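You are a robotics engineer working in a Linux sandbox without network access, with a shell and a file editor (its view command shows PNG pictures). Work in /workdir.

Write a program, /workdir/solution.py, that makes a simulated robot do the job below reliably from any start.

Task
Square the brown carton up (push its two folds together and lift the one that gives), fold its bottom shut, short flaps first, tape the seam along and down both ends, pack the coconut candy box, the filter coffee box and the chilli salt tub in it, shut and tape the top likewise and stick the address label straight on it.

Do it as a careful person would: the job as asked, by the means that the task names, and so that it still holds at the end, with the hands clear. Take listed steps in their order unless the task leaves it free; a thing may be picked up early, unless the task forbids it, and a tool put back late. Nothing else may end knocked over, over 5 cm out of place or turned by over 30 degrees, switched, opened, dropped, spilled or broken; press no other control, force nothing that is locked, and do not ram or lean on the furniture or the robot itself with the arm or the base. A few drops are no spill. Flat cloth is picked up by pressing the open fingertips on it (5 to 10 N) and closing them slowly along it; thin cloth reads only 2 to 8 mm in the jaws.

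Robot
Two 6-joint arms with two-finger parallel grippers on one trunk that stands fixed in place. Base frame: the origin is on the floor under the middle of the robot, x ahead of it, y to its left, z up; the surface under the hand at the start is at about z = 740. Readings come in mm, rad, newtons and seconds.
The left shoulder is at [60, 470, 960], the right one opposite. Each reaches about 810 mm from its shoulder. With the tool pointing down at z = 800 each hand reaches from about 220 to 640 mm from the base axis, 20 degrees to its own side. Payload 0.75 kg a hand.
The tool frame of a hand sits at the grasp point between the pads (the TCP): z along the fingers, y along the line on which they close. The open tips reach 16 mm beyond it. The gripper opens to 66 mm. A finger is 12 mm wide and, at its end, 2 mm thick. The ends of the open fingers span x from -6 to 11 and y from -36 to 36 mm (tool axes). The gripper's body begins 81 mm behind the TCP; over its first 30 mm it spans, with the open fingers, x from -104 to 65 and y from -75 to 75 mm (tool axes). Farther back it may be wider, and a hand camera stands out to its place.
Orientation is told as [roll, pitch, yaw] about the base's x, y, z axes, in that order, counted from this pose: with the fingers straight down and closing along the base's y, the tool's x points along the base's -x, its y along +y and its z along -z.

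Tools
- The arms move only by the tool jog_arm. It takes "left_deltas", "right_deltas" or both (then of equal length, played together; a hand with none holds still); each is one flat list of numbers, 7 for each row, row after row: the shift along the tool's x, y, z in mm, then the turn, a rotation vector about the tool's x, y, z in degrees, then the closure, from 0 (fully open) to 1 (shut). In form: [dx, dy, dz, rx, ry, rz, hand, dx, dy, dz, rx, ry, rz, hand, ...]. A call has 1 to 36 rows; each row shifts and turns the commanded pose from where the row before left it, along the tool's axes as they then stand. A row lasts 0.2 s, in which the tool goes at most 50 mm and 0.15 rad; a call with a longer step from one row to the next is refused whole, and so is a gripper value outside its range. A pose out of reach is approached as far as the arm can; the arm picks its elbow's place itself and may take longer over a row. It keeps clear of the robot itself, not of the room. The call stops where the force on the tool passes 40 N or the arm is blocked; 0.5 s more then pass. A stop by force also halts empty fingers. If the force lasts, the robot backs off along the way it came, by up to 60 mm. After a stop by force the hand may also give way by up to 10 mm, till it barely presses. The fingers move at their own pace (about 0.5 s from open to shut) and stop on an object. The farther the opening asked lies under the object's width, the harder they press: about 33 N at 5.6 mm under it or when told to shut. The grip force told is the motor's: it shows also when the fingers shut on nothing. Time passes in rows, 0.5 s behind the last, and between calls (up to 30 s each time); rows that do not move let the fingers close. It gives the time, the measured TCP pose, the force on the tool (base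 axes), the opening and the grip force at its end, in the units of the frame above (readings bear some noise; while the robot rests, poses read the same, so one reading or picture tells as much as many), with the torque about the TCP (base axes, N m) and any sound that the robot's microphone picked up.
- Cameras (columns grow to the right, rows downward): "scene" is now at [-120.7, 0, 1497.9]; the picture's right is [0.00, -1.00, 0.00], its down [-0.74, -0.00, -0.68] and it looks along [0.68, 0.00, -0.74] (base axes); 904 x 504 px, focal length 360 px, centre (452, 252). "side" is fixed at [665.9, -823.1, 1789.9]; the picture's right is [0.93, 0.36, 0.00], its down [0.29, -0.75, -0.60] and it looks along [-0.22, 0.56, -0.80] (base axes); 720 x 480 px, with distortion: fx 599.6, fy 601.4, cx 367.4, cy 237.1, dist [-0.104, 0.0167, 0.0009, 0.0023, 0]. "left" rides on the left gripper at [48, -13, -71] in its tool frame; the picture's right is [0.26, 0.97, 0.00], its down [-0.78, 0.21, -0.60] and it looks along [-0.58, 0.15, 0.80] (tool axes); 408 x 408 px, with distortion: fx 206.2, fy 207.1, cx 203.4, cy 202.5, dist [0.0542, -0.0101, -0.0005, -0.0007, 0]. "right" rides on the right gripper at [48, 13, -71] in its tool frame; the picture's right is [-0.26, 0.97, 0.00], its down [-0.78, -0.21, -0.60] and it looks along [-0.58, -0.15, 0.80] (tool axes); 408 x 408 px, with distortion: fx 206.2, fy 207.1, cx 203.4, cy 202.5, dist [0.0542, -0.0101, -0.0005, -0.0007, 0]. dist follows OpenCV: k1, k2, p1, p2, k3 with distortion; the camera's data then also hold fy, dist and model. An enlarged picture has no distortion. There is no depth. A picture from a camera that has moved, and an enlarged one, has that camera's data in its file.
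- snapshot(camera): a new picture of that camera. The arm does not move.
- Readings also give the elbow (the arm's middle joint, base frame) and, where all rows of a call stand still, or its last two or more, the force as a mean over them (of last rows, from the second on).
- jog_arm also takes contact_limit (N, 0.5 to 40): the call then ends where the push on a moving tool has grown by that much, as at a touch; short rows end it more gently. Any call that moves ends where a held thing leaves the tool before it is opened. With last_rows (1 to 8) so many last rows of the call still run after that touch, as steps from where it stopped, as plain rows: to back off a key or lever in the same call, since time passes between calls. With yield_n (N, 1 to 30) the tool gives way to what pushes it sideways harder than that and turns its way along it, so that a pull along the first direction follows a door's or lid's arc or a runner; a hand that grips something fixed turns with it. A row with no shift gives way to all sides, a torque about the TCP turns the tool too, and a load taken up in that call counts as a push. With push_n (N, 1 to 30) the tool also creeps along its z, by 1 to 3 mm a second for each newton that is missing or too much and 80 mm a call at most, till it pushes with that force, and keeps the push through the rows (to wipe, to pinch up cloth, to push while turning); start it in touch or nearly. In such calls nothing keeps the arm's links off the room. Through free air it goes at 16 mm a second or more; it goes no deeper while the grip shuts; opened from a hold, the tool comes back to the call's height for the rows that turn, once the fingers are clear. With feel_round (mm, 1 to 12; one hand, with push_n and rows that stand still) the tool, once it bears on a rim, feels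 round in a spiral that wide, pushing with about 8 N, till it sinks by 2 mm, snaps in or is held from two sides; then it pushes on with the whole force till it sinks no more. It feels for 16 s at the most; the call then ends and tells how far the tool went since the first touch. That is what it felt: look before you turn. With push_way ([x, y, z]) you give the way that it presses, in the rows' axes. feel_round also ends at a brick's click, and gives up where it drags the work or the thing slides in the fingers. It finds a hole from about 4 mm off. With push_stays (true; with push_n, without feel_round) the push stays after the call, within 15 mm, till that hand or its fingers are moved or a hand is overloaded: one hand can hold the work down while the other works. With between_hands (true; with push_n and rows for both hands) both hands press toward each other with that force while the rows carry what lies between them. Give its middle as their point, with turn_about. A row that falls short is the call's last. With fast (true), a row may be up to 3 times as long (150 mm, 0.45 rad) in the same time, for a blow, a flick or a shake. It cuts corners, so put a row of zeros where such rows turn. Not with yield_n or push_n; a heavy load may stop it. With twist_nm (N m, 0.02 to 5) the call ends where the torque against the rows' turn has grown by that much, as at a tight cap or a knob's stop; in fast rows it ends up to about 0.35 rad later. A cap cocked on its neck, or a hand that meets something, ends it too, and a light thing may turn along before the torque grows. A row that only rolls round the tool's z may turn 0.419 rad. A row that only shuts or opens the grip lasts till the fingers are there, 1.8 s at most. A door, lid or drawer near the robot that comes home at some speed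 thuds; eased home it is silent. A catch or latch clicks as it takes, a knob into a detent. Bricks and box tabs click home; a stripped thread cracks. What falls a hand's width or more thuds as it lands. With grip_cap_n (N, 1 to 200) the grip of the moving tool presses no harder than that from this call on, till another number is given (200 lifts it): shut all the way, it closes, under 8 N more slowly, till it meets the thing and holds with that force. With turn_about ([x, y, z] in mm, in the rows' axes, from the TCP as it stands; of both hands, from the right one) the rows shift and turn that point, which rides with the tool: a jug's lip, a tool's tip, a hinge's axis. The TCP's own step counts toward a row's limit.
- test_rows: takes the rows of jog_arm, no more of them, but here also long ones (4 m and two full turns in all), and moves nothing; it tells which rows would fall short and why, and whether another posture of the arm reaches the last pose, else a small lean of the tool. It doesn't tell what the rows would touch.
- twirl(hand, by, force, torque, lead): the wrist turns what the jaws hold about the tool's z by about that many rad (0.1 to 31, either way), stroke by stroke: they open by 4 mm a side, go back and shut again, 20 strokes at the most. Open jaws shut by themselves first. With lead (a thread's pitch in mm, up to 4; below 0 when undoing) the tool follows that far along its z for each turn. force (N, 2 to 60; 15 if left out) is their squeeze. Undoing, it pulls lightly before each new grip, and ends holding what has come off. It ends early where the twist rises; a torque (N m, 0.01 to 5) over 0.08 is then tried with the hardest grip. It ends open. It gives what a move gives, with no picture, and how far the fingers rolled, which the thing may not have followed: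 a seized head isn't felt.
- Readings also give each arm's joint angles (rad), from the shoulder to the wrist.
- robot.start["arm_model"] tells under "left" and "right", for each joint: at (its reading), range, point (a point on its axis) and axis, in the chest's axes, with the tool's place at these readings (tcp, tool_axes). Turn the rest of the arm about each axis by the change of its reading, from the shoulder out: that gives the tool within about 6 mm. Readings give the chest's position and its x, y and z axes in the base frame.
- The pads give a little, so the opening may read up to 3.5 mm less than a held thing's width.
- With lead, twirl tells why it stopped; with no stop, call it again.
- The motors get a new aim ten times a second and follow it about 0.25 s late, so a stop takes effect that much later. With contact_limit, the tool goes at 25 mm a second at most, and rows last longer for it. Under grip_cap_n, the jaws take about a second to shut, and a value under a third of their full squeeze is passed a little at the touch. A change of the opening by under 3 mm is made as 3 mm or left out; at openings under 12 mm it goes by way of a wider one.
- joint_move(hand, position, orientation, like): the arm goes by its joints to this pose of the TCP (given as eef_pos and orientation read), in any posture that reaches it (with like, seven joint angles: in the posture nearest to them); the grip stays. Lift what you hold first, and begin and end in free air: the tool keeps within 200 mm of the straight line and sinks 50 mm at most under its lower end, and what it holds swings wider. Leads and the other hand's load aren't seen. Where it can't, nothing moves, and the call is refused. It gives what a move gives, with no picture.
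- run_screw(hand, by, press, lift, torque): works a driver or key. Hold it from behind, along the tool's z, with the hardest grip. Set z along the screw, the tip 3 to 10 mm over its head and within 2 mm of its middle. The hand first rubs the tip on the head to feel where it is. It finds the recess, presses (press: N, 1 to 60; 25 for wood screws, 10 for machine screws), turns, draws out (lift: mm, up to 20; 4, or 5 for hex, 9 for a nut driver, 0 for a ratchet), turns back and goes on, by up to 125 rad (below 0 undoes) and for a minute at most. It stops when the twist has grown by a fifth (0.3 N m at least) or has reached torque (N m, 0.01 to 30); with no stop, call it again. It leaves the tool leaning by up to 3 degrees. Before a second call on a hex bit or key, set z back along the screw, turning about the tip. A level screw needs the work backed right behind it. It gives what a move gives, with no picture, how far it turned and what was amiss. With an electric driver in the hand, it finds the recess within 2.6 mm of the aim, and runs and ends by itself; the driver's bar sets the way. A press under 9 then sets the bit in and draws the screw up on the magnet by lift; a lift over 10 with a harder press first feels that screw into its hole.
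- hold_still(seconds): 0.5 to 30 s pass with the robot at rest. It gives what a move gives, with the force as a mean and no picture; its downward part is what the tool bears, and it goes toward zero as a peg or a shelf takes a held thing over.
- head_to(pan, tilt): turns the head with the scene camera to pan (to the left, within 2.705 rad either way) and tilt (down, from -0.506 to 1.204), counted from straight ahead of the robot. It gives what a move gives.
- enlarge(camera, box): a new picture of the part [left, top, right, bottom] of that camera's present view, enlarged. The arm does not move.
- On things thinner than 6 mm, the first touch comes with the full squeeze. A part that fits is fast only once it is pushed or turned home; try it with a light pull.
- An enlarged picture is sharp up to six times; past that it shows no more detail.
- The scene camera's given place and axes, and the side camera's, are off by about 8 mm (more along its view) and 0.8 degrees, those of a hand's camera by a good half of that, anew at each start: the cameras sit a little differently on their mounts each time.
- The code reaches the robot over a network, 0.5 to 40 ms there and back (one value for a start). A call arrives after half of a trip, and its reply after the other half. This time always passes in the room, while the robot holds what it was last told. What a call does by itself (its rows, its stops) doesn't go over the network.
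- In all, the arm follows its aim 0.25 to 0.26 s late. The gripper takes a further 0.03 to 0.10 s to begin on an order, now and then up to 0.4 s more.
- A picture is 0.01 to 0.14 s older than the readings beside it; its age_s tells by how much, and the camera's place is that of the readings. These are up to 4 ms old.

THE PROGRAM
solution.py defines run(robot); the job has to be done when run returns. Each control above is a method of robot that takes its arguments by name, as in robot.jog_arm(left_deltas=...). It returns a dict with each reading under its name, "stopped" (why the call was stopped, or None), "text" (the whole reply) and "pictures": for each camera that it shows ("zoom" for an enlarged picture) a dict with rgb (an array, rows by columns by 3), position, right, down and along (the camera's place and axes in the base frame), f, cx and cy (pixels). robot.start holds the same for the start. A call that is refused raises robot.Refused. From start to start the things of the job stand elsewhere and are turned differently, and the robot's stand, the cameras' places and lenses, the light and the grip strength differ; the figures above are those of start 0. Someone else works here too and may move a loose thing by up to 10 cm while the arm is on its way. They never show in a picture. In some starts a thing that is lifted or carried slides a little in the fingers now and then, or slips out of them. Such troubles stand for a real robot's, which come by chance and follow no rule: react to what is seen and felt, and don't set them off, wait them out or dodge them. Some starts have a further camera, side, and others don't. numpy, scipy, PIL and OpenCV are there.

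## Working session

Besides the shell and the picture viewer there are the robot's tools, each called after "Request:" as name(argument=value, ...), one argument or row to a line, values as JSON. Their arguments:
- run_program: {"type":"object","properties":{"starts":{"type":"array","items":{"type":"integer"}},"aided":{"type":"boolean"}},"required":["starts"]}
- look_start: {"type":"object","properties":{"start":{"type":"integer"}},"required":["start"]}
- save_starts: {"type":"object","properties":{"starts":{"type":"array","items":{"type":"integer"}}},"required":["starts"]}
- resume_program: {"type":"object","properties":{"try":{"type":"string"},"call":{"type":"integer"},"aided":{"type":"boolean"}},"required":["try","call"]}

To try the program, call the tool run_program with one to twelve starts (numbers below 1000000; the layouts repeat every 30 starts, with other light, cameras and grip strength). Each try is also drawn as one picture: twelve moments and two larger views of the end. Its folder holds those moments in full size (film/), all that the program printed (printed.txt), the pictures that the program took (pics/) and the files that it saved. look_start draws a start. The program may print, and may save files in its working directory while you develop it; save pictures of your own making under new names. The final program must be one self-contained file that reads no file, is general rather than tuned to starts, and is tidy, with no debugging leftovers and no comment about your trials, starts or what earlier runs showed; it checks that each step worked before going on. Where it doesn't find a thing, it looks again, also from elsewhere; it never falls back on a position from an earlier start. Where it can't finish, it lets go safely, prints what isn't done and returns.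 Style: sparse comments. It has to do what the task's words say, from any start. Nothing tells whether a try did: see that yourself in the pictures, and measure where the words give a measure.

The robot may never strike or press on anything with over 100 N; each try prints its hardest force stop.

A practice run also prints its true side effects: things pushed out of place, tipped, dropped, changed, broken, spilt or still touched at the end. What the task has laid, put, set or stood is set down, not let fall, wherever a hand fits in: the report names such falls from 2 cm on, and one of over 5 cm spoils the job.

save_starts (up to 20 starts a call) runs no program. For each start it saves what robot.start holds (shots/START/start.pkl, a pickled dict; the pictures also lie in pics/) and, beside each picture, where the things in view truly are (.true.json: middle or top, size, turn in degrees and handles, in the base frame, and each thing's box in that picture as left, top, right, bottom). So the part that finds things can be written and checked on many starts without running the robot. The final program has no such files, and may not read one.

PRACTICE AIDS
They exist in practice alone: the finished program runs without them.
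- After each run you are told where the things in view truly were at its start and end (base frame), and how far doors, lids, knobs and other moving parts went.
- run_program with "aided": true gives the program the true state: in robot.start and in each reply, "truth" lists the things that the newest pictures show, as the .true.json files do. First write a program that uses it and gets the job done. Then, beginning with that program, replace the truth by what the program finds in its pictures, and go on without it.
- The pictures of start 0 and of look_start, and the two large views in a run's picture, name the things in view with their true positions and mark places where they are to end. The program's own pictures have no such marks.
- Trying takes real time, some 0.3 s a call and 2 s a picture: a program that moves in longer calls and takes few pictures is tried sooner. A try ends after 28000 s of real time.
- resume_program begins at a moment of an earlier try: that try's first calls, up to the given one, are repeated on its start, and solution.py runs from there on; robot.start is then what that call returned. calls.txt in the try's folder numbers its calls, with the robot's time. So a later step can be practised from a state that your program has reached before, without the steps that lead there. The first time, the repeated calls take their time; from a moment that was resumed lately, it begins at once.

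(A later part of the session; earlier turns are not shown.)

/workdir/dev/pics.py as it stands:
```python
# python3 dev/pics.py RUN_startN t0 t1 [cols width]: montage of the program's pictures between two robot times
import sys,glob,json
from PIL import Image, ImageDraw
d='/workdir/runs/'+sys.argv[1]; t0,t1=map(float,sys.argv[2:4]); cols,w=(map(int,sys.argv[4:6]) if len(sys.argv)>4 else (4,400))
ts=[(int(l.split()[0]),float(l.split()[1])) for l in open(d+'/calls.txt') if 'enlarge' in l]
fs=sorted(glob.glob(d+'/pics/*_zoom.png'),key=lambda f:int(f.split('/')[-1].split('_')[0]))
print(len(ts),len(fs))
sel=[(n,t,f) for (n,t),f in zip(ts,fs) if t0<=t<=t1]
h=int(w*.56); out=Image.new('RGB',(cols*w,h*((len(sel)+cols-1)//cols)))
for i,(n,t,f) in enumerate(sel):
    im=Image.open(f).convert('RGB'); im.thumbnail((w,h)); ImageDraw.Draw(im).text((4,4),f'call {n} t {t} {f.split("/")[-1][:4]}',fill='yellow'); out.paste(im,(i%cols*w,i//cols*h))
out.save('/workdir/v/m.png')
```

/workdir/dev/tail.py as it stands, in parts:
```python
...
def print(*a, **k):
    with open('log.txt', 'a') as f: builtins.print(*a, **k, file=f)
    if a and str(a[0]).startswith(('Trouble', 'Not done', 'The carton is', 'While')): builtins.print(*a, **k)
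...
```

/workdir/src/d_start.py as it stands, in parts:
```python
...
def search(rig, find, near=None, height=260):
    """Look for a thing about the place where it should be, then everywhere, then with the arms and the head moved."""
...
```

```bash
cd /workdir && sed -n '/MARK stand/,$p' runs/113_start213/log.txt | cut -c1-260; python3 dev/pics.py 113_start213 235 300 4 400; sed -n 1,270p src/c_vision.py
```

```text
MARK stand 157 t 194
box [368 -224 -4.5] 0.98 1.0 | true [367 -224 871] -5.0 tilt 90 wall 95.1 bot [0, 0, 0, 0] top [1, 0, 1, 0]
box [368 -224 -4] 0.98 1.0 | true [367 -224 871] -5.0 tilt 90 wall 95.1 bot [0, 0, 0, 0] top [1, 0, 0, 0]
unmoved [0 0 0] 0.5
shorts l [-1 -1 -1] F[-7 9 4] w61 r [-1 0 -1] F[-2 0 4] w61 | true [365 -226 871] -5.0 tilt 90 wall 90.8 bot [0, 104, 0, 105] top [0, 0, 2, 0]
box [368 -224.5 -6.5] 0.99 0.99 | true [365 -226 871] -5.0 tilt 90 wall 90.8 bot [0, 59, 0, 59] top [0, 0, 2, 0]
box [368 -224.5 -6.2] 0.99 0.98 | true [365 -226 871] -5.0 tilt 90 wall 90.8 bot [0, 59, 0, 59] top [0, 0, 2, 0]
unmoved [0 0 0] 0.2
STOP 184 stopped in row 5 (right hand): the held thing left the tool; the commanded pose is now the measured one
crease l [1 0 0] F[2 0 1] w61 r [0 -1 0] F[0 1 0] w19 | true [365 -224 872] -5.0 tilt 90 wall 87.4 bot [0, 59, 0, 152] top [0, 0, 1, 0]
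box [371 -220.5 -10] 0.98 0.95 | true [365 -224 871] -5.0 tilt 90 wall 87.6 bot [0, 59, 0, 96] top [0, 0, 1, 0]
box [370.5 -220.5 -9.5] 0.98 0.96 | true [365 -224 871] -5.0 tilt 90 wall 87.6 bot [0, 59, 0, 96] top [0, 0, 1, 0]
unmoved [-0.5 0 0] 0.5
pin l [0 -4 -1] F[6 -7 20] w40 r [1 1 -2] F[-4 -2 -1] w0 | true [359 -230 872] -1.0 tilt 90 wall 88.0 bot [0, 104, 0, 87] top [0, 0, 1, 0]
far l [-9 -5 -1] F[0 2 21] w41 r [13 -4 14] F[8 -3 25] w0 | true [340 -228 871] -6.0 tilt 90 wall 92.3 bot [29, 105, 0, 87] top [-6, 0, 8, 0]
Trouble folding the bottom shut: the far long flap did not go down.
  FAILED call 205 t 266 l [0 -2 -10] F[8 -10 -3] w56 r [0 -1 -1] F[-10 -2 -1] w0 | true [347 -232 871] -4.0 tilt 90 wall 87.9 bot [12, 69, 0, 87] top [0, 0, 1, 0] ['fold_long_flaps:1419']
box [347 -224.5 -9] 0.84 1.0 | true [347 -232 871] -4.0 tilt 90 wall 87.9 bot [12, 69, 0, 87] top [0, 0, 1, 0]
box [347 -224.5 -9] 0.85 1.0 | true [347 -232 871] -4.0 tilt 90 wall 87.9 bot [12, 69, 0, 87] top [0, 0, 1, 0]
box [347 -233 -4] 0.88 1.0 | true [347 -232 871] -4.0 tilt 90 wall 87.9 bot [12, 69, 0, 87] top [0, 0, 1, 0]
box [349 -228 -8] 0.86 1.0 | true [347 -232 871] -4.0 tilt 90 wall 87.9 bot [12, 69, 0, 87] top [0, 0, 1, 0]
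Trouble folding the bottom shut: the standing carton is not seen.
  FAILED call 228 t 281 l [5 -1 -10] F[4 -1 4] w56 r [2 0 -4] F[5 0 3] w0 | true [347 -232 871] -4.0 tilt 90 wall 87.9 bot [12, 69, 0, 87] top [0, 0, 1, 0] ['centred:1295', 'see_box:1212', 'search:965']
box [347 -224.5 -10] 0.84 1.0 | true [347 -232 871] -4.0 tilt 90 wall 87.9 bot [12, 69, 0, 87] top [0, 0, 1, 0]
box [346 -223.5 -10] 0.85 1.0 | true [347 -232 871] -4.0 tilt 90 wall 87.9 bot [12, 69, 0, 87] top [0, 0, 1, 0]
box [347 -233.5 -3.5] 0.88 1.0 | true [347 -232 871] -4.0 tilt 90 wall 87.9 bot [12, 69, 0, 87] top [0, 0, 1, 0]
box [350.5 -228.5 -7.7] 0.86 1.0 | true [347 -232 871] -4.0 tilt 90 wall 87.9 bot [12, 69, 0, 87] top [0, 0, 1, 0]
Trouble folding the bottom shut: the standing carton is not seen.
  FAILED call 247 t 288 l [4 -1 -9] F[3 -1 1] w56 r [2 0 -4] F[4 0 2] w0 | true [347 -232 871] -4.0 tilt 90 wall 87.9 bot [12, 69, 0, 87] top [0, 0, 1, 0] ['centred:1295', 'see_box:1212', 'search:965']
box [347 -224.5 -9] 0.84 1.0 | true [347 -232 871] -4.0 tilt 90 wall 87.9 bot [12, 69, 0, 87] top [0, 0, 1, 0]
box [346 -223.5 -10] 0.85 1.0 | true [347 -232 871] -4.0 tilt 90 wall 87.9 bot [12, 69, 0, 87] top [0, 0, 1, 0]
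box [347 -234.5 -3] 0.88 1.0 | true [347 -232 871] -4.0 tilt 90 wall 87.9 bot [12, 69, 0, 87] top [0, 0, 1, 0]
box [350 -229.5 -6.7] 0.86 1.0 | true [347 -232 871] -4.0 tilt 90 wall 87.9 bot [12, 69, 0, 87] top [0, 0, 1, 0]
Trouble folding the bottom shut: the standing carton is not seen.
  FAILED call 266 t 296 l [5 -1 -10] F[3 -1 2] w56 r [2 0 -5] F[2 1 0] w0 | true [347 -232 871] -4.0 tilt 90 wall 87.9 bot [12, 69, 0, 87] top [0, 0, 1, 0] ['centred:1295', 'see_box:1212', 'search:965']
Not done: folding the bottom shut, taping the bottom, turning the carton upright, packing the goods, folding the top shut, taping the top, sticking the label on.
64 64


# ---------------------------------------------------------------- shapes

TABLE, WORK_Y = 740, -220
HALF_LENGTH, HALF_WIDTH, BOARD, FLAP = 110, 80, 3, 80
LONG_HINGE, SHORT_HINGE = 51, 47
STRAIGHT, SHUT = (0, 0, 0, 0), (90, 90, 90, 90)

GUN_HEIGHT = 769
GRIP, HUB, ROLLER = vec(-85, -17, 0), vec(35, 9, 0), vec(140, -50, 0)
GUN_HANDLE = cuboid((-153, -23), (-28, -6), (-16, 16))
GUN_ROLL = cylinder(*HUB[:2], 54, (-24, 24))
GUN_DISC = cylinder(*HUB[:2], 33, (24,))
GUN_NOSE = np.vstack([cylinder(*ROLLER[:2], 11, (-24, 24)), cuboid((70,), (-30, 20), (-24,))])
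GUN_PLATE = np.array([(x, y, -29) for x, y in ((-42, -34), (-42, 26), (70, 26), (150, -47), (142, -58))], float)
GUN_RESTS = [(np.eye(3), GUN_HEIGHT), (Rx(180), 766),
             (Ry(-21) @ Rx(-90), 789), (Ry(48) @ Rx(-90), 827), (Ry(-6.5) @ Rx(90), 786)]
GUN_ON_TRUNK = [(Ry(20) @ Rx(-23), 803)]

LABEL_HEIGHT = 815
LABEL = cuboid((-57, 57), (-38, 38), (0,))

Good = namedtuple('Good', 'name colour length width height axis')
CANDY = Good('coconut candy box', 'green', 110, 50, 34, None)
COFFEE = Good('filter coffee box', 'red', 90, 52, 40, None)
TUB = Good('chilli salt tub', 'card', 54, 54, 46, 'z')
GOODS = CANDY, COFFEE, TUB

HAND_BODY = np.vstack([cuboid((-37, 20), range(-75, 76, 30), (-75, -97)), cuboid((-100, -70), (-22, 22), (-94,)),
                       cuboid((-113, 60), (-22, 22), (-117,)), cuboid((60,), (0,), (-75,)),
                       cuboid((-35, 35), (-35, 35), (-140, -200))])
FINGER_SECTIONS = (0, 6, 2, 16), (-4, 9, 7, 6), (-8, 12, 12, -4), (-17, 20, 22, -27), (-27, 27, 26, -50)


class Pose(namedtuple('Pose', 'P R')):
    def at(self, x, y, z):
        return self.P + self.R @ vec(x, y, z)

    def place(self, points):
        return self.P + points @ self.R.T

    @property
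    def yaw(self):
        return heading(self.R[:, 1]) - 90


TRUNK = Pose(vec(0, 0, 900), np.eye(3)), vec(170, 700, 300)
TRUNK_TOP = cuboid((60, 175), (-600, 0), (837,))


def on_its_side(good):
    return good._replace(width=good.height, height=good.width, axis=good.axis and 'y')


def good_shape(good):
    x, y, z = (vec(-.5, .5) * size for size in good[2:5])
    if good.axis == 'z':
        return cylinder(0, 0, x[1], z)
    return cylinder(0, 0, x[1], y) @ Rx(90) if good.axis else cuboid(x, y, z)


def carton_shape(corner, upper, lower):
    """The panels of the carton: y along its length, z along the tube; flaps in the order far, left, near, right."""
    across = vec(sin(corner), -cos(corner), 0) * HALF_WIDTH
    corners = [across - Y * HALF_LENGTH, across + Y * HALF_LENGTH, Y * HALF_LENGTH - across, -Y * HALF_LENGTH - across]
    panels = []
    for i, hinge in enumerate((LONG_HINGE, SHORT_HINGE) * 2):
        a, b = corners[i], corners[(i + 1) % 4]
        along = unit(b - a)
        out = vec(along[1], -along[0], 0)
        edge = np.array([a - along * 2, b + along * 2])
        panels.append(np.vstack([edge + Z * z + out * t for z in (hinge, -hinge) for t in (0, BOARD)]))
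        edge = np.array([a + along * 2, b - along * 2])
        for up, fold in ((Z, upper[i]), (-Z, lower[i])):
            way, face = up * cos(fold) - out * sin(fold), out * cos(fold) + up * sin(fold)
            panels.append(np.vstack([edge + up * hinge + way * r + face * t for r in (0, FLAP) for t in (0, BOARD)]))
    return np.array(panels)


def lying_shape(x, y, yaw, corner, tilt=0):
    """The carton on its side, by the middle of the wall that it lies on; tilt lifts it about its left fold."""
    R = Rz(yaw) @ Rx(-tilt)
    fold = vec(x, y, TABLE + BOARD) + Rz(yaw) @ Y * HALF_LENGTH
    centre = fold + R @ vec(0, -HALF_LENGTH - HALF_WIDTH * cos(corner), HALF_WIDTH * sin(corner))
    return Pose(centre, R @ Ry(-90)).place(carton_shape(corner, STRAIGHT, STRAIGHT))


def hand_points(way):
    fingers = [cuboid((back, front), vec(-1, 1) * (way.gap / 2 + thick), (z,)) for back, front, thick, z in FINGER_SECTIONS]
    return Pose(way.P - way.R @ TIP, way.R).place(np.vstack([*fingers, HAND_BODY]))


def clearance(points, blocks):
    """How near the points come to the blocks (pose, half sizes)."""
    beyond = [np.abs((points - pose.P) @ pose.R) - half for pose, half in blocks]
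    return min((np.linalg.norm(np.maximum(d, 0), axis=1) + np.minimum(d.max(1), 0)).min() for d in beyond)


def finger_shape(side, gap, length=1., margin=0.):
    tip = cuboid((-margin, 6 + margin), (-margin, 1 + margin), (16 + margin,))
    root = cuboid((-9 - margin, 14 + margin), (-margin, 9.5 + margin), (-8,))
    return (np.vstack([tip, tip + (root - tip) * length]) + Y * gap / 2) * vec(1, side, 1)


# ---------------------------------------------------------------- vision

def find_table_colour(rgb):
    """The table is the bluest thing in view."""
    logs = np.log(cv2.GaussianBlur(rgb.astype(np.float32), (0, 0), 1.5) + 4).reshape(-1, 3)
    logs = logs[logs[:, 2] > np.percentile(logs[:, 2], 80) - .6]
    blue = logs[:, 2] - logs[:, 0]
    return np.median(logs[blue > np.percentile(blue, 97) - .15], 0)


def covered(masks):
    """Each mask less those that follow it."""
    return [mask * (sum(masks[i + 1:]) == 0) for i, mask in enumerate(masks)]


class Sight:
    """A picture with its camera; colours are judged against the blue of the table."""

    def __init__(self, picture, error, table_colour=None):
        self.rgb, self.picture = picture['rgb'], picture
        self.focal, self.centre = picture['f'], vec(picture['cx'], picture['cy'])
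        self.table_colour, self.classes = table_colour, None
        self.correct(error)

    def correct(self, error):
        axes = np.array([self.picture[k] for k in ('right', 'down', 'along')], float)
        self.origin, self.axes = vec(*self.picture['position']) + error[:3] @ axes, rot(error[3:]) @ axes

    def project(self, P):
        d = (P - self.origin) @ self.axes.T
        return self.centre + self.focal * d[..., :2] / d[..., 2:]

    def shows(self, P):
        u = self.project(P)
        return (u > 0).all() and (u < self.rgb.shape[1::-1]).all()

    def scale(self, P):
        return self.focal / ((P - self.origin) @ self.axes[2])

    def ground(self, u, z):
        ray = np.concatenate([(u - self.centre) / self.focal, np.ones_like(u[..., :1])], -1) @ self.axes
        return self.origin + ray * (z - self.origin[2]) / ray[..., 2:]

    def colour(self, *names):
        if self.classes is None:
            logs = np.log(cv2.GaussianBlur(self.rgb.astype(np.float32), (0, 0), .8) + 4)
            r, light, b = np.moveaxis(logs - self.table_colour, -1, 0)
            r, b = r - light, b - light
            red = (r > .55) & (b > np.interp(r, (.55, .72, 1.4), (-.42, -.7, -1.04)))
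            white = (self.rgb.min(2) > 235) | (light > .25) & (b - r < -.28) & (r > .08) & (r < .4) & (b > -.36)
            card = ~red & ((r > .36) & (b < np.where(light > -.5, -.45, -.64)) | (light > .15) & (r > .15) & (b < -.36))
            self.classes = {'table': ~white & (b - r > -.28) & (b > -.25) & (r > -.2), 'green': (r < .02) & (b < -.42),
                            'red': red, 'white': white, 'card': card, 'orange': card & (r > .74) & (b < -.95),
                            'warm': r + b / 2 > .3}
        return np.any([self.classes[name] for name in names], 0)

    def weight(self, own, others):
        """How much each pixel speaks for a part of those own colours; a colour named again counts again."""
        return sum(self.colour(name) * np.float32(sign) for names, sign in ((own, 1), (others, -1)) for name in names)

    def tint(self, points):
        """The median hue about these points, whatever the light's strength."""
        u = self.project(points).astype(np.float32)[None]
        logs = np.log(cv2.remap(self.rgb, u[..., 0], u[..., 1], cv2.INTER_LINEAR)[0] + 4.)
        return np.median(logs[:, ::2] - logs[:, 1:2], 0)

    def blobs(self, mask, z, least):
        """Patches of at least that many mm2 at height z, largest first: (area, points on that plane)."""
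        mask = cv2.morphologyEx(mask.astype(np.uint8), cv2.MORPH_OPEN, np.ones((3, 3)))
        found = []
        for contour in cv2.findContours(mask, cv2.RETR_EXTERNAL, cv2.CHAIN_APPROX_NONE)[0]:
            points = self.ground(contour[:, 0].astype(float), z)
            area = cv2.contourArea(points[:, :2].astype(np.float32))
            if area > least:
                found.append((area, points))
        return sorted(found, key=lambda blob: -blob[0])

    def draw(self, parts, size=None, corner=0, zoom=1):
        """The silhouette of convex parts, in the picture or in a window of it."""
        mask = np.zeros(size or self.rgb.shape[:2], np.uint8)
        for part in parts:
            u = (self.project(part) - corner) * zoom
            cv2.fillConvexPoly(mask, cv2.convexHull((u * 16).astype(np.int32)), 1, cv2.LINE_8, 4)
        return mask.astype(np.float32)

    def share(self, parts, *names):
        """Which part of the silhouette has one of these colours."""
        mask = self.draw(parts)
        return float((mask * self.colour(*names)).sum() / max(mask.sum(), 1))

    def explained(self, parts, name):
        """Which part of the patches of that colour that it overlaps the silhouette covers."""
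        mask = cv2.dilate(self.draw(parts), np.ones((7, 7))) > 0
        patches = cv2.connectedComponents(cv2.erode(self.colour(name).astype(np.uint8), np.ones((5, 5))))[1]
        overlapped = np.isin(patches, patches[mask & (patches > 0)])
        return float(mask[overlapped].sum()) / max(overlapped.sum(), 1)

    def fit(self, layers, starts, steps, rounds=5, doubt=None, covering=False):
        """Find the parameters for which the silhouettes cover most of their own colours and least of others.

        layers: (parameters -> convex parts, own colours, other colours). doubt: how far the parameters may
        lie from the start. Gives the parameters and how well they fit, 1 at best.
        """
        u = self.project(np.vstack([part for shape, _, _ in layers for s in starts for part in shape(*s)]))
        margin = 20 + .15 * np.ptp(u, axis=0).max()
        corner, end = (np.clip(bound, 0, self.rgb.shape[1::-1]) for bound in (u.min(0) - margin, u.max(0) + margin))
        extent = np.maximum(end - corner, 20)
        zoom = 360 / math.sqrt(extent.prod())
        size = tuple(int(n) for n in extent * zoom)
        window = np.c_[np.eye(2), -corner] * zoom
        weights = [cv2.warpAffine(self.weight(*colours), window, size).ravel() for _, *colours in layers]

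        def masks(x):
            drawn = [self.draw(shape(*x), size[::-1], corner, zoom).ravel() for shape, _, _ in layers]
            return covered(drawn) if covering else drawn

        def gain(x, start):
            total = sum(m @ w for m, w in zip(masks(x), weights))
            return total if doubt is None else total - 20 * (((x - start) / doubt) ** 2).sum()

        def climb(x, start, steps, rounds):
            best, moves = gain(x, start), list(np.diag(steps))
            for _ in range(rounds):
                for _ in range(12):
                    origin = x
                    for move in moves + [None]:
                        move = x - origin if move is None else move
                        for sign in (1, -1):
                            while move.any() and (value := gain(x + sign * move, start)) > best:
                                x, best = x + sign * move, value
                    if x is origin:
                        break
                moves = [move / 2 for move in moves]
            return best, x, start

        steps = vec(*steps)
        rough = sorted((climb(vec(*s), vec(*s), steps, 1) for s in starts), key=lambda o: -o[0])
        x = max((climb(x, start, steps / 2, rounds - 1) for _, x, start in rough[:3]), key=lambda o: o[0])[1]
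        right, known, area = np.sum([(m @ w, m @ np.abs(w), m.sum()) for m, w in zip(masks(x), weights)], 0)
        return x, float(right / max(known, .3 * area, 1))

    def fingertips(self, way, reach):
        """Where the two fingertips of a hand at about `way` show: (side, pixel) for those seen clearly."""
        hand = Pose(way.P - way.R @ TIP, way.R)
        bright = cv2.GaussianBlur(self.rgb, (0, 0), 1).max(2).astype(np.float32)
        levels = vec(.5, .62, .74, .86) * min(np.percentile(bright, 70), 170)
        scale = self.scale(way.P)
        n, span = int(36 * scale), int(reach * scale)
        scores, expected = [], []
        for side in (1, -1):
            u = self.project(hand.at(TIP[0], side * way.gap / 2, TIP[2]))
            finger, halo, longer = (self.draw([hand.place(finger_shape(side, way.gap, *size))], (2 * n + 1,) * 2, u - n)
                                    for size in ((1, 0), (.9, 3.5), (1.8, 0)))
            halo *= 1 - longer
            patch = cv2.getRectSubPix(bright, (2 * (n + span) + 1,) * 2, tuple(u))
            darks = [1 / (1 + np.exp((patch - float(level)) / 6)) for level in levels]
            template = finger / finger.sum() - halo / halo.sum()
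            scores.append(np.max([cv2.matchTemplate(dark, template, cv2.TM_CCORR) for dark in darks], 0))
            expected.append(u)
        slack = np.ones((int(8 * scale) | 1,) * 2, np.uint8)
        near = np.zeros_like(scores[0])
        near[cv2.minMaxLoc(sum(cv2.dilate(s, slack) for s in scores))[3][::-1]] = 1
        peaks = [cv2.minMaxLoc(s * cv2.dilate(near, slack)) for s in scores]
        return [(side, u + peak[3] - span) for side, u, peak in zip((1, -1), expected, peaks) if peak[1] > .78]
```

View /workdir/v/m.png

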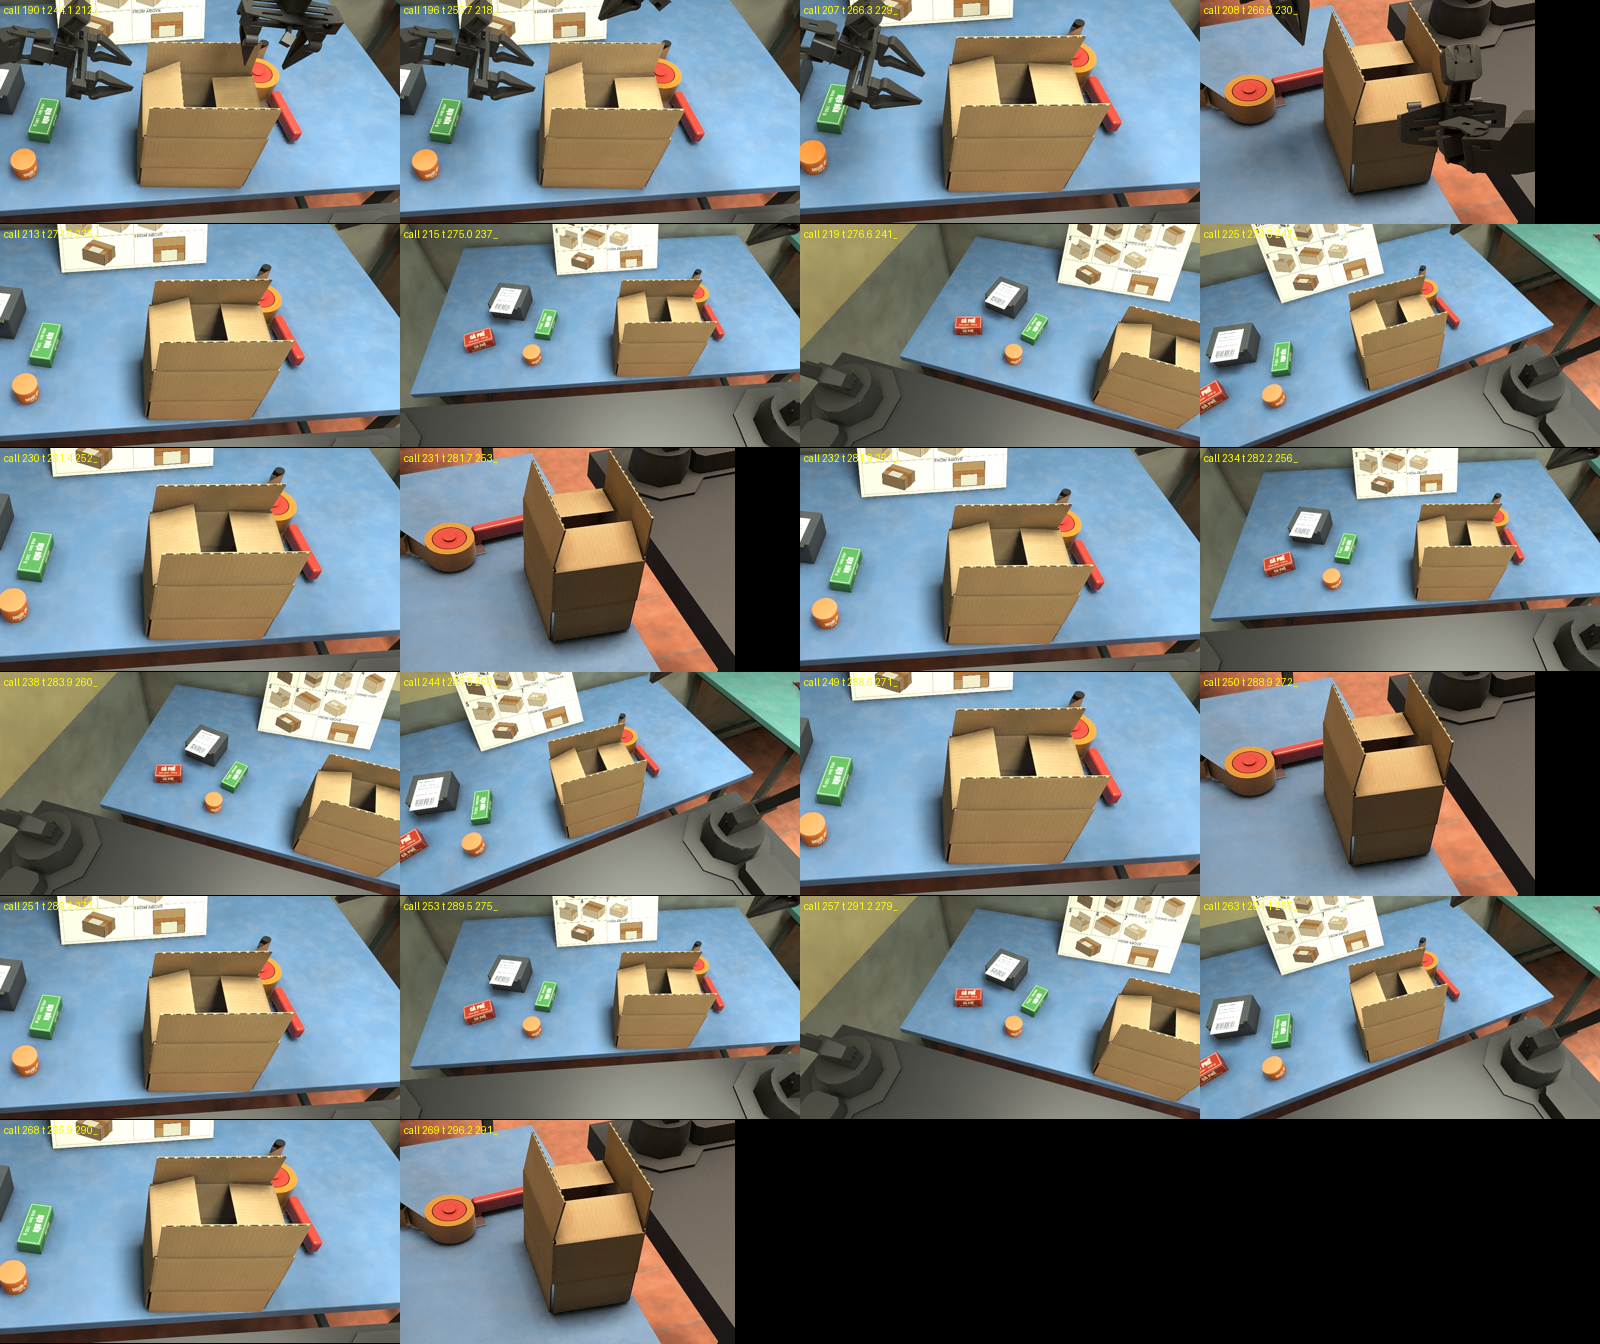

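```bash
cd /workdir && cat > dev/creases.py <<'E'
import glob,re,sys
lo=int(sys.argv[1]) if len(sys.argv)>1 else 86
for f in sorted(glob.glob('/workdir/runs/*/log.txt')):
    run=f.split('/')[-2]
    if int(run[:3])<lo: continue
    row=[]
    for l in open(f):
        m=re.match(r'(shorts|crease|pin|far|near) .*wall ([\d.]+) bot \[(.*?)\] top \[(.*?)\]',l)
        if not m: continue
        b,t=[[int(v) for v in g.split(',')] for g in m.group(3,4)]
        v=t if min(b)>80 else b
        w=re.findall(r'w(\d+)',l)
        if m.group(1)=='shorts':
            if row: print(run,*row)
            row=['top' if v is t else 'bot']
        row.append(f"{m.group(1)[0]}{v}"+(f"w{w[1]}" if m.group(1)=='crease' else '')+(f"/{m.group(2)}" if m.group(1)=='pin' else ''))
    if row: print(run,*row)
E
python3 dev/creases.py 86 | sed 's/, /,/g' | awk '{print $1,$2,$4,$5,$6}' | awk '!s[$1$2]++' | grep bot | cut -c1-120
```

```text
086_start11 bot c[0,61,0,158]w17 p[0,106,0,95]/89.0 f[91,106,0,97]
086_start19 bot c[-1,58,-1,154]w19 p[-1,104,-1,88]/88.0 f[90,105,-1,91]
086_start25 bot c[0,60,0,154]w19 p[0,106,0,92]/89.7 f[90,106,0,93]
086_start26 bot c[0,61,0,156]w17 p[0,106,0,91]/88.4 f[90,106,0,91]
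087_start30 bot c[-1,59,-2,156]w18 p[-1,106,-1,93]/87.8 f[91,106,-1,94]
087_start31 bot c[0,59,0,158]w17 p[0,106,0,95]/88.9 f[91,106,0,95]
087_start34 bot c[0,60,0,159]w17 p[0,106,0,95]/89.3 f[91,106,0,96]
087_start42 bot c[0,60,1,158]w16 p[0,106,1,95]/89.5 f[91,106,1,96]
087_start43 bot c[0,60,0,156]w19 p[0,105,0,94]/89.2 f[90,106,0,94]
087_start44 bot c[0,62,0,158]w17 p[0,106,0,95]/90.1 f[91,106,0,96]
087_start46 bot c[0,59,0,156]w18 p[0,105,0,93]/88.5 f[91,105,0,94]
087_start57 bot c[0,60,0,157]w17 p[0,105,0,94]/88.9 f[91,106,0,95]
089_start32 bot c[0,60,0,157]w18 p[0,106,0,94]/88.7 f[90,107,0,94]
089_start34 bot c[0,61,0,159]w17 p[0,106,0,96]/89.1 f[91,106,0,96]
089_start35 bot c[0,60,0,156]w17 p[0,105,0,93]/88.9 f[90,106,0,93]
089_start36 bot c[0,59,0,153]w19 p[0,106,0,88]/88.5 f[90,106,0,91]
089_start37 bot c[-1,60,-1,156]w18 p[-1,105,-1,94]/89.3 f[91,106,-1,98]
089_start38 bot c[-1,60,-1,156]w17 p[-1,106,-1,93]/88.8 f[91,106,-1,94]
089_start39 bot c[0,61,0,157]w17 p[0,105,0,94]/89.6 f[91,106,0,94]
089_start46 bot c[0,60,0,156]w17 p[0,105,0,94]/88.8 f[91,105,0,94]
090_start63 bot c[0,59,-1,158]w16 p[0,105,-1,95]/88.6 f[91,105,-1,95]
090_start65 bot c[0,59,0,156]w17 p[0,105,0,94]/88.9 f[91,105,0,98]
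090_start67 bot c[0,60,0,156]w18 p[0,105,0,94]/90.1 f[91,106,0,96]
090_start70 bot c[0,59,0,156]w18 p[0,106,0,94]/89.9 f[91,106,0,95]
090_start75 bot c[0,62,0,160]w16 p[0,106,0,96]/88.3 f[91,106,0,97]
090_start77 bot c[0,59,0,156]w19 p[0,106,0,94]/90.1 f[91,106,0,98]
090_start80 bot c[0,59,0,154]w19 p[0,105,0,92]/87.9 f[90,106,0,93]
090_start81 bot c[0,60,0,154]w19 p[0,105,0,92]/88.8 f[90,105,0,93]
090_start82 bot c[0,61,0,157]w17 p[0,106,0,94]/89.8 f[91,106,0,95]
090_start83 bot c[0,61,0,160]w17 p[0,106,0,96]/89.0 f[91,106,0,96]
090_start84 bot c[0,59,0,158]w17 p[0,105,0,95]/90.0 f[91,106,0,95]
090_start88 bot c[0,60,0,158]w17 p[0,106,0,95]/89.7 f[91,106,0,97]
094_start10 bot c[0,61,0,156]w17 p[0,106,0,92]/90.1 f[91,106,0,95]
094_start13 bot c[0,60,0,157]w17 p[0,105,0,94]/88.0 f[90,105,0,94]
094_start17 bot c[0,60,0,158]w17 p[0,106,0,95]/88.6 f[91,106,0,96]
094_start2 bot c[0,61,0,155]w18 p[0,106,0,93]/89.7 f[91,106,0,94]
094_start20 bot c[0,60,0,154]w19 p[0,106,0,92]/89.1 f[91,106,0,94]
094_start27 bot c[0,60,0,156]w18 p[0,106,0,93]/89.7 f[91,106,0,94]
094_start6 bot c[0,61,0,156]w18 p[0,106,0,92]/88.6 f[91,106,0,93]
094_start8 bot c[0,60,0,152]w19 p[0,106,0,91]/90.1 f[90,106,0,91]
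095_start10 bot c[0,60,0,156]w18 p[0,106,0,93]/89.9 f[90,106,0,93]
095_start13 bot c[0,60,0,155]w19 p[0,106,0,93]/89.3 f[91,106,0,94]
095_start17 bot c[0,60,0,159]w17 p[0,105,0,96]/89.1 f[91,106,0,96]
095_start2 bot c[0,60,0,157]w18 p[0,106,0,95]/89.1 f[91,106,0,96]
095_start20 bot c[0,61,0,154]w20 p[0,106,0,92]/89.5 f[90,106,0,93]
095_start27 bot c[0,62,0,160]w17 p[0,106,0,96]/89.0 f[91,106,0,96]
096_start10 bot c[0,61,0,159]w17 p[0,106,0,95]/90.3 f[91,106,0,95]
096_start13 bot c[0,60,0,156]w18 p[0,106,0,92]/88.2 f[90,106,0,93]
096_start17 bot c[-1,60,-1,154]w19 p[-1,105,-1,90]/89.3 f[91,106,-1,94]
096_start2 bot c[0,60,0,155]w19 p[0,105,0,91]/89.0 f[91,106,0,93]
096_start20 bot c[0,60,0,155]w20 p[0,106,0,92]/89.7 f[91,106,0,94]
096_start27 bot c[0,60,0,157]w19 p[0,106,0,94]/88.4 f[91,106,0,94]
099_start174 bot c[0,60,0,160]w16 p[0,105,0,96]/89.8 f[91,105,0,99]
099_start177 bot c[0,60,0,155]w18 p[0,106,0,92]/88.4 f[91,106,0,94]
099_start179 bot c[0,59,0,156]w19 p[0,105,0,94]/89.4 f[91,106,0,94]
100_start11 bot c[0,60,0,160]w16 p[0,105,0,96]/88.3 f[91,106,0,96]
100_start12 bot c[-1,60,-2,158]w17 p[-1,106,-1,95]/89.3 f[91,106,-1,97]
100_start20 bot c[0,60,0,155]w19 p[0,106,0,93]/89.1 f[91,106,0,94]
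100_start24 bot c[0,60,0,158]w17 p[0,106,0,95]/88.8 f[91,105,0,96]
100_start29 bot c[0,59,0,159]w18 p[0,105,0,95]/89.6 f[91,106,0,96]
100_start7 bot c[0,60,0,155]w19 p[0,106,0,93]/89.6 f[91,106,0,94]
101_start11 bot c[0,61,0,155]w19 p[0,105,0,93]/89.5 f[90,106,0,93]
101_start12 bot c[0,61,0,159]w16 p[0,106,0,96]/88.5 f[91,106,0,96]
101_start20 bot c[0,59,0,156]w19 p[0,106,0,93]/89.4 f[91,106,0,94]
101_start24 bot c[0,60,0,153]w18 p[0,105,0,88]/89.0 f[90,106,0,92]
101_start29 bot c[0,59,0,153]w19 p[0,106,0,91]/89.9 f[90,106,0,91]
102_start12 bot c[0,61,0,158]w17 p[0,106,0,95]/90.1 f[91,106,0,95]
102_start19 bot c[0,60,0,159]w17 p[0,104,0,96]/89.3 f[91,105,0,96]
102_start20 bot c[0,59,0,155]w19 p[0,105,0,92]/89.4 f[91,106,0,95]
102_start25 bot c[0,60,0,156]w18 p[0,106,0,93]/89.6 f[91,106,0,94]
104_start10 bot c[0,58,0,156]w18 p[0,106,0,92]/89.6 f[90,106,0,92]
104_start16 bot c[0,61,0,155]w19 p[0,106,0,93]/89.5 f[91,106,0,94]
104_start21 bot c[0,59,0,155]w18 p[0,106,0,92]/88.0 f[90,105,0,92]
104_start25 bot c[0,61,0,156]w19 p[0,106,0,93]/90.5 f[91,106,0,96]
104_start3 bot c[0,58,0,156]w18 p[0,105,0,94]/88.7 f[91,105,0,95]
104_start8 bot c[0,60,0,155]w18 p[0,106,0,93]/90.0 f[91,106,0,93]
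105_start1 bot c[0,61,0,155]w19 p[0,106,0,93]/89.3 f[91,106,0,94]
105_start12 bot c[0,61,0,152]w19 p[0,106,0,87]/88.9 f[90,106,0,91]
105_start14 bot c[0,59,0,160]w17 p[0,106,0,97]/90.1 f[91,106,0,97]
105_start18 bot c[0,62,0,160]w17 p[0,106,0,95]/89.7 f[91,106,0,96]
105_start21 bot c[-1,60,-1,155]w18 p[-1,105,-1,92]/88.0 f[90,105,-1,92]
105_start23 bot c[0,61,0,159]w17 p[0,106,0,96]/89.0 f[91,106,0,96]
105_start28 bot c[0,60,0,157]w17 p[0,106,0,94]/89.2 f[91,106,0,95]
105_start5 bot c[0,59,0,154]w19 p[0,105,0,92]/90.2 f[91,106,0,96]
106_start13 bot c[0,61,0,156]w18 p[0,105,0,92]/88.7 f[91,106,0,93]
106_start2 bot c[0,61,0,155]w18 p[0,106,0,92]/89.8 f[90,106,0,92]
106_start20 bot c[0,60,0,157]w18 p[0,106,0,94]/87.6 f[91,106,0,96]
106_start26 bot c[0,61,0,155]w18 p[0,106,0,89]/89.0 f[90,107,0,91]
106_start29 bot c[0,60,0,158]w17 p[0,105,0,95]/88.9 f[91,105,0,95]
106_start7 bot c[0,60,0,154]w19 p[0,106,0,92]/90.0 f[91,106,0,93]
108_start199 bot c[0,59,0,155]w18 p[0,105,0,92]/89.1 f[90,106,0,92]
108_start204 bot c[0,60,0,157]w18 p[0,105,0,93]/89.5 f[91,105,0,95]
109_start169 bot c[0,59,0,156]w19 p[0,104,0,94]/90.4 f[91,105,0,95]
109_start199 bot c[0,58,0,158]w18 p[0,104,0,94]/89.6 f[91,105,0,95]
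109_start204 bot c[0,61,0,157]w18 p[0,106,0,94]/90.6 f[91,106,0,95]
109_start3 bot c[0,58,0,157]w18 p[0,105,0,93]/88.1 f[91,106,0,94]
109_start4 bot c[-1,61,-1,154]w19 p[-1,106,-1,92]/90.1 f[91,106,-1,95]
109_start5 bot c[0,60,0,155]w18 p[0,105,0,92]/89.7 f[91,106,0,95]
110_start3 bot c[0,58,0,159]w17 p[0,105,0,96]/88.2 f[91,105,0,96]
110_start4 bot c[0,61,0,158]w16 p[0,105,0,95]/90.6 f[91,106,0,95]
110_start5 bot c[0,59,0,156]w18 p[0,105,0,93]/89.7 f[91,106,0,97]
110_start8 bot c[0,59,0,155]w19 p[0,106,0,93]/90.2 f[91,106,0,93]
111_start11 bot c[0,60,0,156]w19 p[0,106,0,93]/89.5 f[90,106,0,94]
111_start199 bot c[0,57,0,156]w17 p[0,104,0,90]/87.6 f[90,104,0,91]
111_start26 bot c[0,60,0,155]w18 p[0,106,0,92]/89.6 f[90,106,0,93]
111_start3 bot c[0,58,0,156]w19 p[0,105,0,91]/88.6 f[91,106,0,95]
111_start4 bot c[-1,60,-1,154]w18 p[-1,106,-1,91]/90.6 f[91,106,-1,95]
111_start5 bot c[0,60,0,157]w18 p[0,105,0,95]/89.7 f[91,105,0,95]
113_start213 bot c[0,59,0,152]w19 p[0,104,0,87]/88.0 f[29,105,0,87]
```

```bash
cd /workdir && cat > dev/boxerr.py <<'E'
import glob,re,sys,numpy as np,collections
lo=int(sys.argv[1]) if len(sys.argv)>1 else 89
E=collections.defaultdict(list); M=collections.defaultdict(list)
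for f in sorted(glob.glob('/workdir/runs/*/log.txt')):
    run=f.split('/')[-2]
    if int(run[:3])<lo: continue
    last='';seen=None;base=None
    for l in open(f):
        t=re.search(r'true \[(.*?)\] (-?[\d.]+) tilt',l)
        if not t: continue
        T=np.array([*map(float,t.group(1).split()[:2]),float(t.group(2))]); inv=float(t.group(1).split()[2])>830
        if l.startswith('box '):
            x=np.array([*map(float,re.match(r'box \[(.*?)\]',l).group(1).split()[:3])]); q=[float(v) for v in re.match(r'box \[.*?\] (\S+) (\S+)',l).groups()]
            if last in('shorts','crease','held'): E[last,inv].append((*(x-T),*q,run))
            if last=='crease': base=x
            last=''
        else:
            last=l.split()[0]
            if last in('pin','far','near','held') and base is not None: M[last,inv].append((*(T-base),run))
np.set_printoptions(precision=2,suppress=True,linewidth=160)
for D in (E,M):
  for k,v in D.items():
    a=np.array([r[:-1] for r in v]); print(k,len(a),'mean',a.mean(0),'sd',a.std(0),'min',a.min(0),'max',a.max(0))
E
python3 dev/boxerr.py 89; grep -n "see_box\|unmoved\|centred\|\.folded" src/*.py | grep -v "^src/f_\|^src/e_"; sed -n '/^def search/,/^def /p;/^class Job/,/^def /p;/^def obstacles/,/^def /p' src/d_start.py
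```

```text
src/d_start.py:121:        self.folded, self.taped, self.tries = False, False, 0
src/g_tape.py:209:        see_box(job, LONG_DOWN)
src/g_tape.py:290:    unmoved(job, SHUT)
src/g_tape.py:320:    box = see_box(job, SHUT)
src/g_tape.py:332:        see_box(job, SHUT)
src/g_tape.py:373:    box = centred(job, SHUT)
src/g_tape.py:391:    unmoved(job, SHUT)
src/g_tape.py:403:    job.box, job.folded = Pose(vec(*job.work[:2], UPRIGHT), np.eye(3)), False
src/g_tape.py:404:    see_box(job, STRAIGHT)
src/h_pack.py:123:        see_box(job, STRAIGHT)
src/h_pack.py:199:        see_box(job, STRAIGHT)
src/h_pack.py:205:        centred(job, STRAIGHT)
src/i_label.py:38:    box = see_box(job, SHUT) if pinched else centred(job, SHUT)
src/i_label.py:87:    box = see_box(job, SHUT)
src/i_label.py:112:    place = label_place(see_box(job, SHUT))
def search(rig, find, near=None, height=260):
    """Look for a thing about the place where it should be, then everywhere, then with the arms and the head moved."""
    if near is not None:
        try:
            return find(rig.look(near, height))
        except Failed:
            pass
    try:
        return find(rig.look(vec(430, -80, TABLE), 760))
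    except Failed:
        pass
    for pan in (.3, -.4):
        rig.face(pan, HEAD[1])
        try:
            return find(rig.look(vec(430, 700 * pan, TABLE), 760))
        except Failed as failure:
            reason = failure
        finally:
            rig.face(*HEAD)
    raise reason


class Job:
class Job:
    """What is known of the things, and how often the present step has been tried."""
    """What is known of the things, and how often the present step has been tried."""


    def __init__(self, rig):
    def __init__(self, rig):
        self.rig, self.left, self.right = rig, rig.left, rig.right
        self.rig, self.left, self.right = rig, rig.left, rig.right
        self.edge = self.work = self.lying = self.box = self.label = None
        self.edge = self.work = self.lying = self.box = self.label = None
        self.gun = self.gun_home = self.gun_left = self.carried = None
        self.gun = self.gun_home = self.gun_left = self.carried = None
        self.goods, self.packed, self.sightings, self.touches = {}, [], [], []
        self.goods, self.packed, self.sightings, self.touches = {}, [], [], []
        self.errors = np.zeros(len(EXPECTED_ERROR))
        self.errors = np.zeros(len(EXPECTED_ERROR))
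        self.folded, self.taped, self.tries = False, False, 0
        self.folded, self.taped, self.tries = False, False, 0




def obstacles(job, but=None, carton=True):
def obstacles(job, but=None, carton=True):
def obstacles(job, but=None, carton=True):
    """Blocks to keep clear of: goods, the label and its feeder, the tape gun and the standing carton."""
    gun, label = job.gun_home, job.label
    blocks = [(pose, vec(*good[2:5]) / 2) for good, pose in job.goods.items() if good != but]
    blocks += [(label, vec(58, 39, 4)), (Pose(label.at(26, 0, -35), label.R), vec(61, 62, 38)),
               (Pose(gun.at(0, -25, 0), gun.R), vec(155, 22, 18))]
    blocks += [(Pose(gun.at(*HUB), Rz(a)), vec(54, 22, 26)) for a in (0, 45, 90, 135)]
    return blocks + [(job.box, vec(88, 118, 135))] * bool(carton and job.box)


def see_flat(job):Traceback (most recent call last):
  File "/workdir/dev/boxerr.py", line 11, in <module>
    T=np.array([*map(float,t.group(1).split()[:2]),float(t.group(2))]); inv=float(t.group(1).split()[2])>830
               ^^^^^^^^^^^^^^^^^^^^^^^^^^^^^^^^^^^^^^^^^^^^^^^^^^^^^^
ValueError: could not convert string to float: '408.0,'
```

```bash
cd /workdir && sed -i "s/t=re.search(r'true /t=re.search(r'tilt [\\\\d.]+ wall [\\\\d.]+ bot',l) and re.search(r'true /" dev/boxerr.py && python3 dev/boxerr.py 89
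```

```text
('shorts', True) 97 mean [-0.09  0.53  0.63  0.99  0.95] sd [3.76 2.6  1.01 0.01 0.02] min [-9.   -7.   -1.5   0.96  0.9 ] max [8.5 5.  4.  1.  1. ]
('crease', True) 97 mean [ 0.89  0.93 -0.7   0.99  0.95] sd [3.76 2.86 1.24 0.01 0.03] min [-8.   -9.5  -5.    0.97  0.9 ] max [7.5 6.  3.  1.  1. ]
('held', True) 88 mean [-1.78  1.2   0.25  1.    0.97] sd [3.97 2.58 0.67 0.01 0.03] min [-11.    -5.    -1.5    0.98   0.92] max [6.5 6.  1.5 1.  1. ]
('shorts', False) 53 mean [-0.84  2.67 -0.63  0.98  0.97] sd [3.54 2.26 0.68 0.01 0.03] min [-10.    -3.5   -1.8    0.94   0.9 ] max [4.5  7.5  0.5  0.99 1.  ]
('crease', False) 41 mean [-1.59  2.32 -0.57  0.97  0.98] sd [3.68 2.5  0.71 0.01 0.03] min [-10.5   -4.    -2.2    0.94   0.93] max [4.5  7.5  0.8  0.99 1.  ]
('held', False) 41 mean [-2.4   2.55 -0.24  0.98  1.  ] sd [3.97 2.77 0.51 0.01 0.  ] min [-10.5   -6.    -1.     0.96   1.  ] max [5.  8.  0.8 1.  1. ]
('pin', True) 97 mean [-0.6  -0.87  0.74] sd [3.99 2.99 1.45] min [-12.   -9.5  -3. ] max [8.  9.5 9. ]
('far', True) 97 mean [-3.06 -0.75 -0.86] sd [5.21 3.08 1.34] min [-31.   -7.5  -5. ] max [ 5.5 11.5  4. ]
('near', True) 96 mean [-0.76 -0.72 -0.95] sd [4.4  3.06 1.27] min [-10.5  -6.5  -5. ] max [ 8.  11.5  1.8]
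('held', True) 96 mean [-1.57 -0.68 -0.96] sd [4.5  3.05 1.26] min [-10.5  -6.5  -5. ] max [ 8.5 11.5  1.8]
('pin', False) 41 mean [ 1.59 -2.32  0.57] sd [3.68 2.5  0.71] min [-4.5 -7.5 -0.8] max [10.5  4.   2.2]
('far', False) 41 mean [ 0.2  -2.76 -0.16] sd [3.86 2.66 1.01] min [-8.  -8.5 -2.5] max [8.5 4.  2.2]
('near', False) 41 mean [ 0.25 -2.71 -0.16] sd [4.07 2.58 1.01] min [-8.  -8.5 -2.5] max [9.5 4.  2.2]
('held', False) 41 mean [ 0.15 -2.68 -0.16] sd [4.15 2.57 1.01] min [-8.  -8.5 -2.5] max [9.5 4.  2.2]
```

```bash
cd /workdir && cat dev/sub.py; sed -n 112,135p src/h_pack.py; sed -n 190,215p src/h_pack.py; grep -n "gun_left" src/*.py | grep -v g_tape; cat dev/dry2.py | head -60; grep -n "see_box\|unmoved" dev/dry.py dev/dry2.py
```

```text
def sub(fn,a,b):
    s=open(fn).read(); assert s.count(a)==1,(fn,s.count(a),a); open(fn,'w').write(s.replace(a,b))
def between(fn,a,b,new):
    s=open(fn).read(); i=s.index(a); j=s.index(b,i+1) if b else len(s); open(fn,'w').write(s[:i]+new+s[j:])
        arm.load = ZERO, ZERO
        arm.grip(min(OPEN, max(arm.gap, good.width) + 12))


def put_in(job, grasp, pose):
    right, good = job.right, grasp.good
    ways = into_carton(job, grasp, pose)
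    pick(job, right, grasp, ways[1], ways + [looking_in(job, good)])
    job.carried = good
    with carrying(right, good, ways):
        right.go(*ways[:3], step=22)
        see_box(job, STRAIGHT)
        ways = into_carton(job, grasp, pose)
        if right.room(right.plan, ways[2:]) < 0:
            raise Failed('the carton has been moved out of reach')
        right.go(*ways[2:-2], step=22)
        right.go(*ways[-2:], step=12)
        if has_in_fingers(right, good):
            job.packed, job.carried = job.packed + [good], None
    right.go(*[way.opened(right.goal.gap) for way in ways[-2:1:-1]], step=20)
    if job.carried:
        look_inside(job, good)


        if grasp := packing_grasp(job, good, pose):
            return put_in(job, grasp, pose)
        if plan := plan_handover(job, good):
            return hand_over(job, *plan)
    drag(job, next(iter(job.goods)))


def pack(job):
    if job.carried:
        see_box(job, STRAIGHT)
        look_inside(job, job.carried)
    for _ in range(12):
        job.rig.withdraw()
        if len(job.packed) == len(GOODS):
            return
        centred(job, STRAIGHT)
        see_label(job)
        see_goods(job)
        pack_next(job)
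    raise Failed('the goods did not get into the carton')
src/d_start.py:118:        self.gun = self.gun_home = self.gun_left = self.carried = None
src/d_start.py:160:    job.gun_home = job.gun_left = search(rig, find_gun)
import sys; sys.path.insert(0,'/workdir/dev')
from dry import *
a,b=int(sys.argv[1]),int(sys.argv[2])
for i in range(a,b):
    worst={}
    for seed in range(3):
        for o in dry(i,seed):
            if o.startswith('FAIL'): worst[o]=0
            else:
                k,v=o.split('='); worst[k]=min(int(v),worst.get(k,99))
    print(i,*[f'{k}={v}' for k,v in worst.items() if 'room' not in k and 'swing' not in k],sep=' ',flush=True)
dev/dry.py:64:def see_box(job,upper,corner=90):
dev/dry.py:65:    if W.seen!=(W.step,where()) and where() not in('unmoved','put_in','slide'):
```

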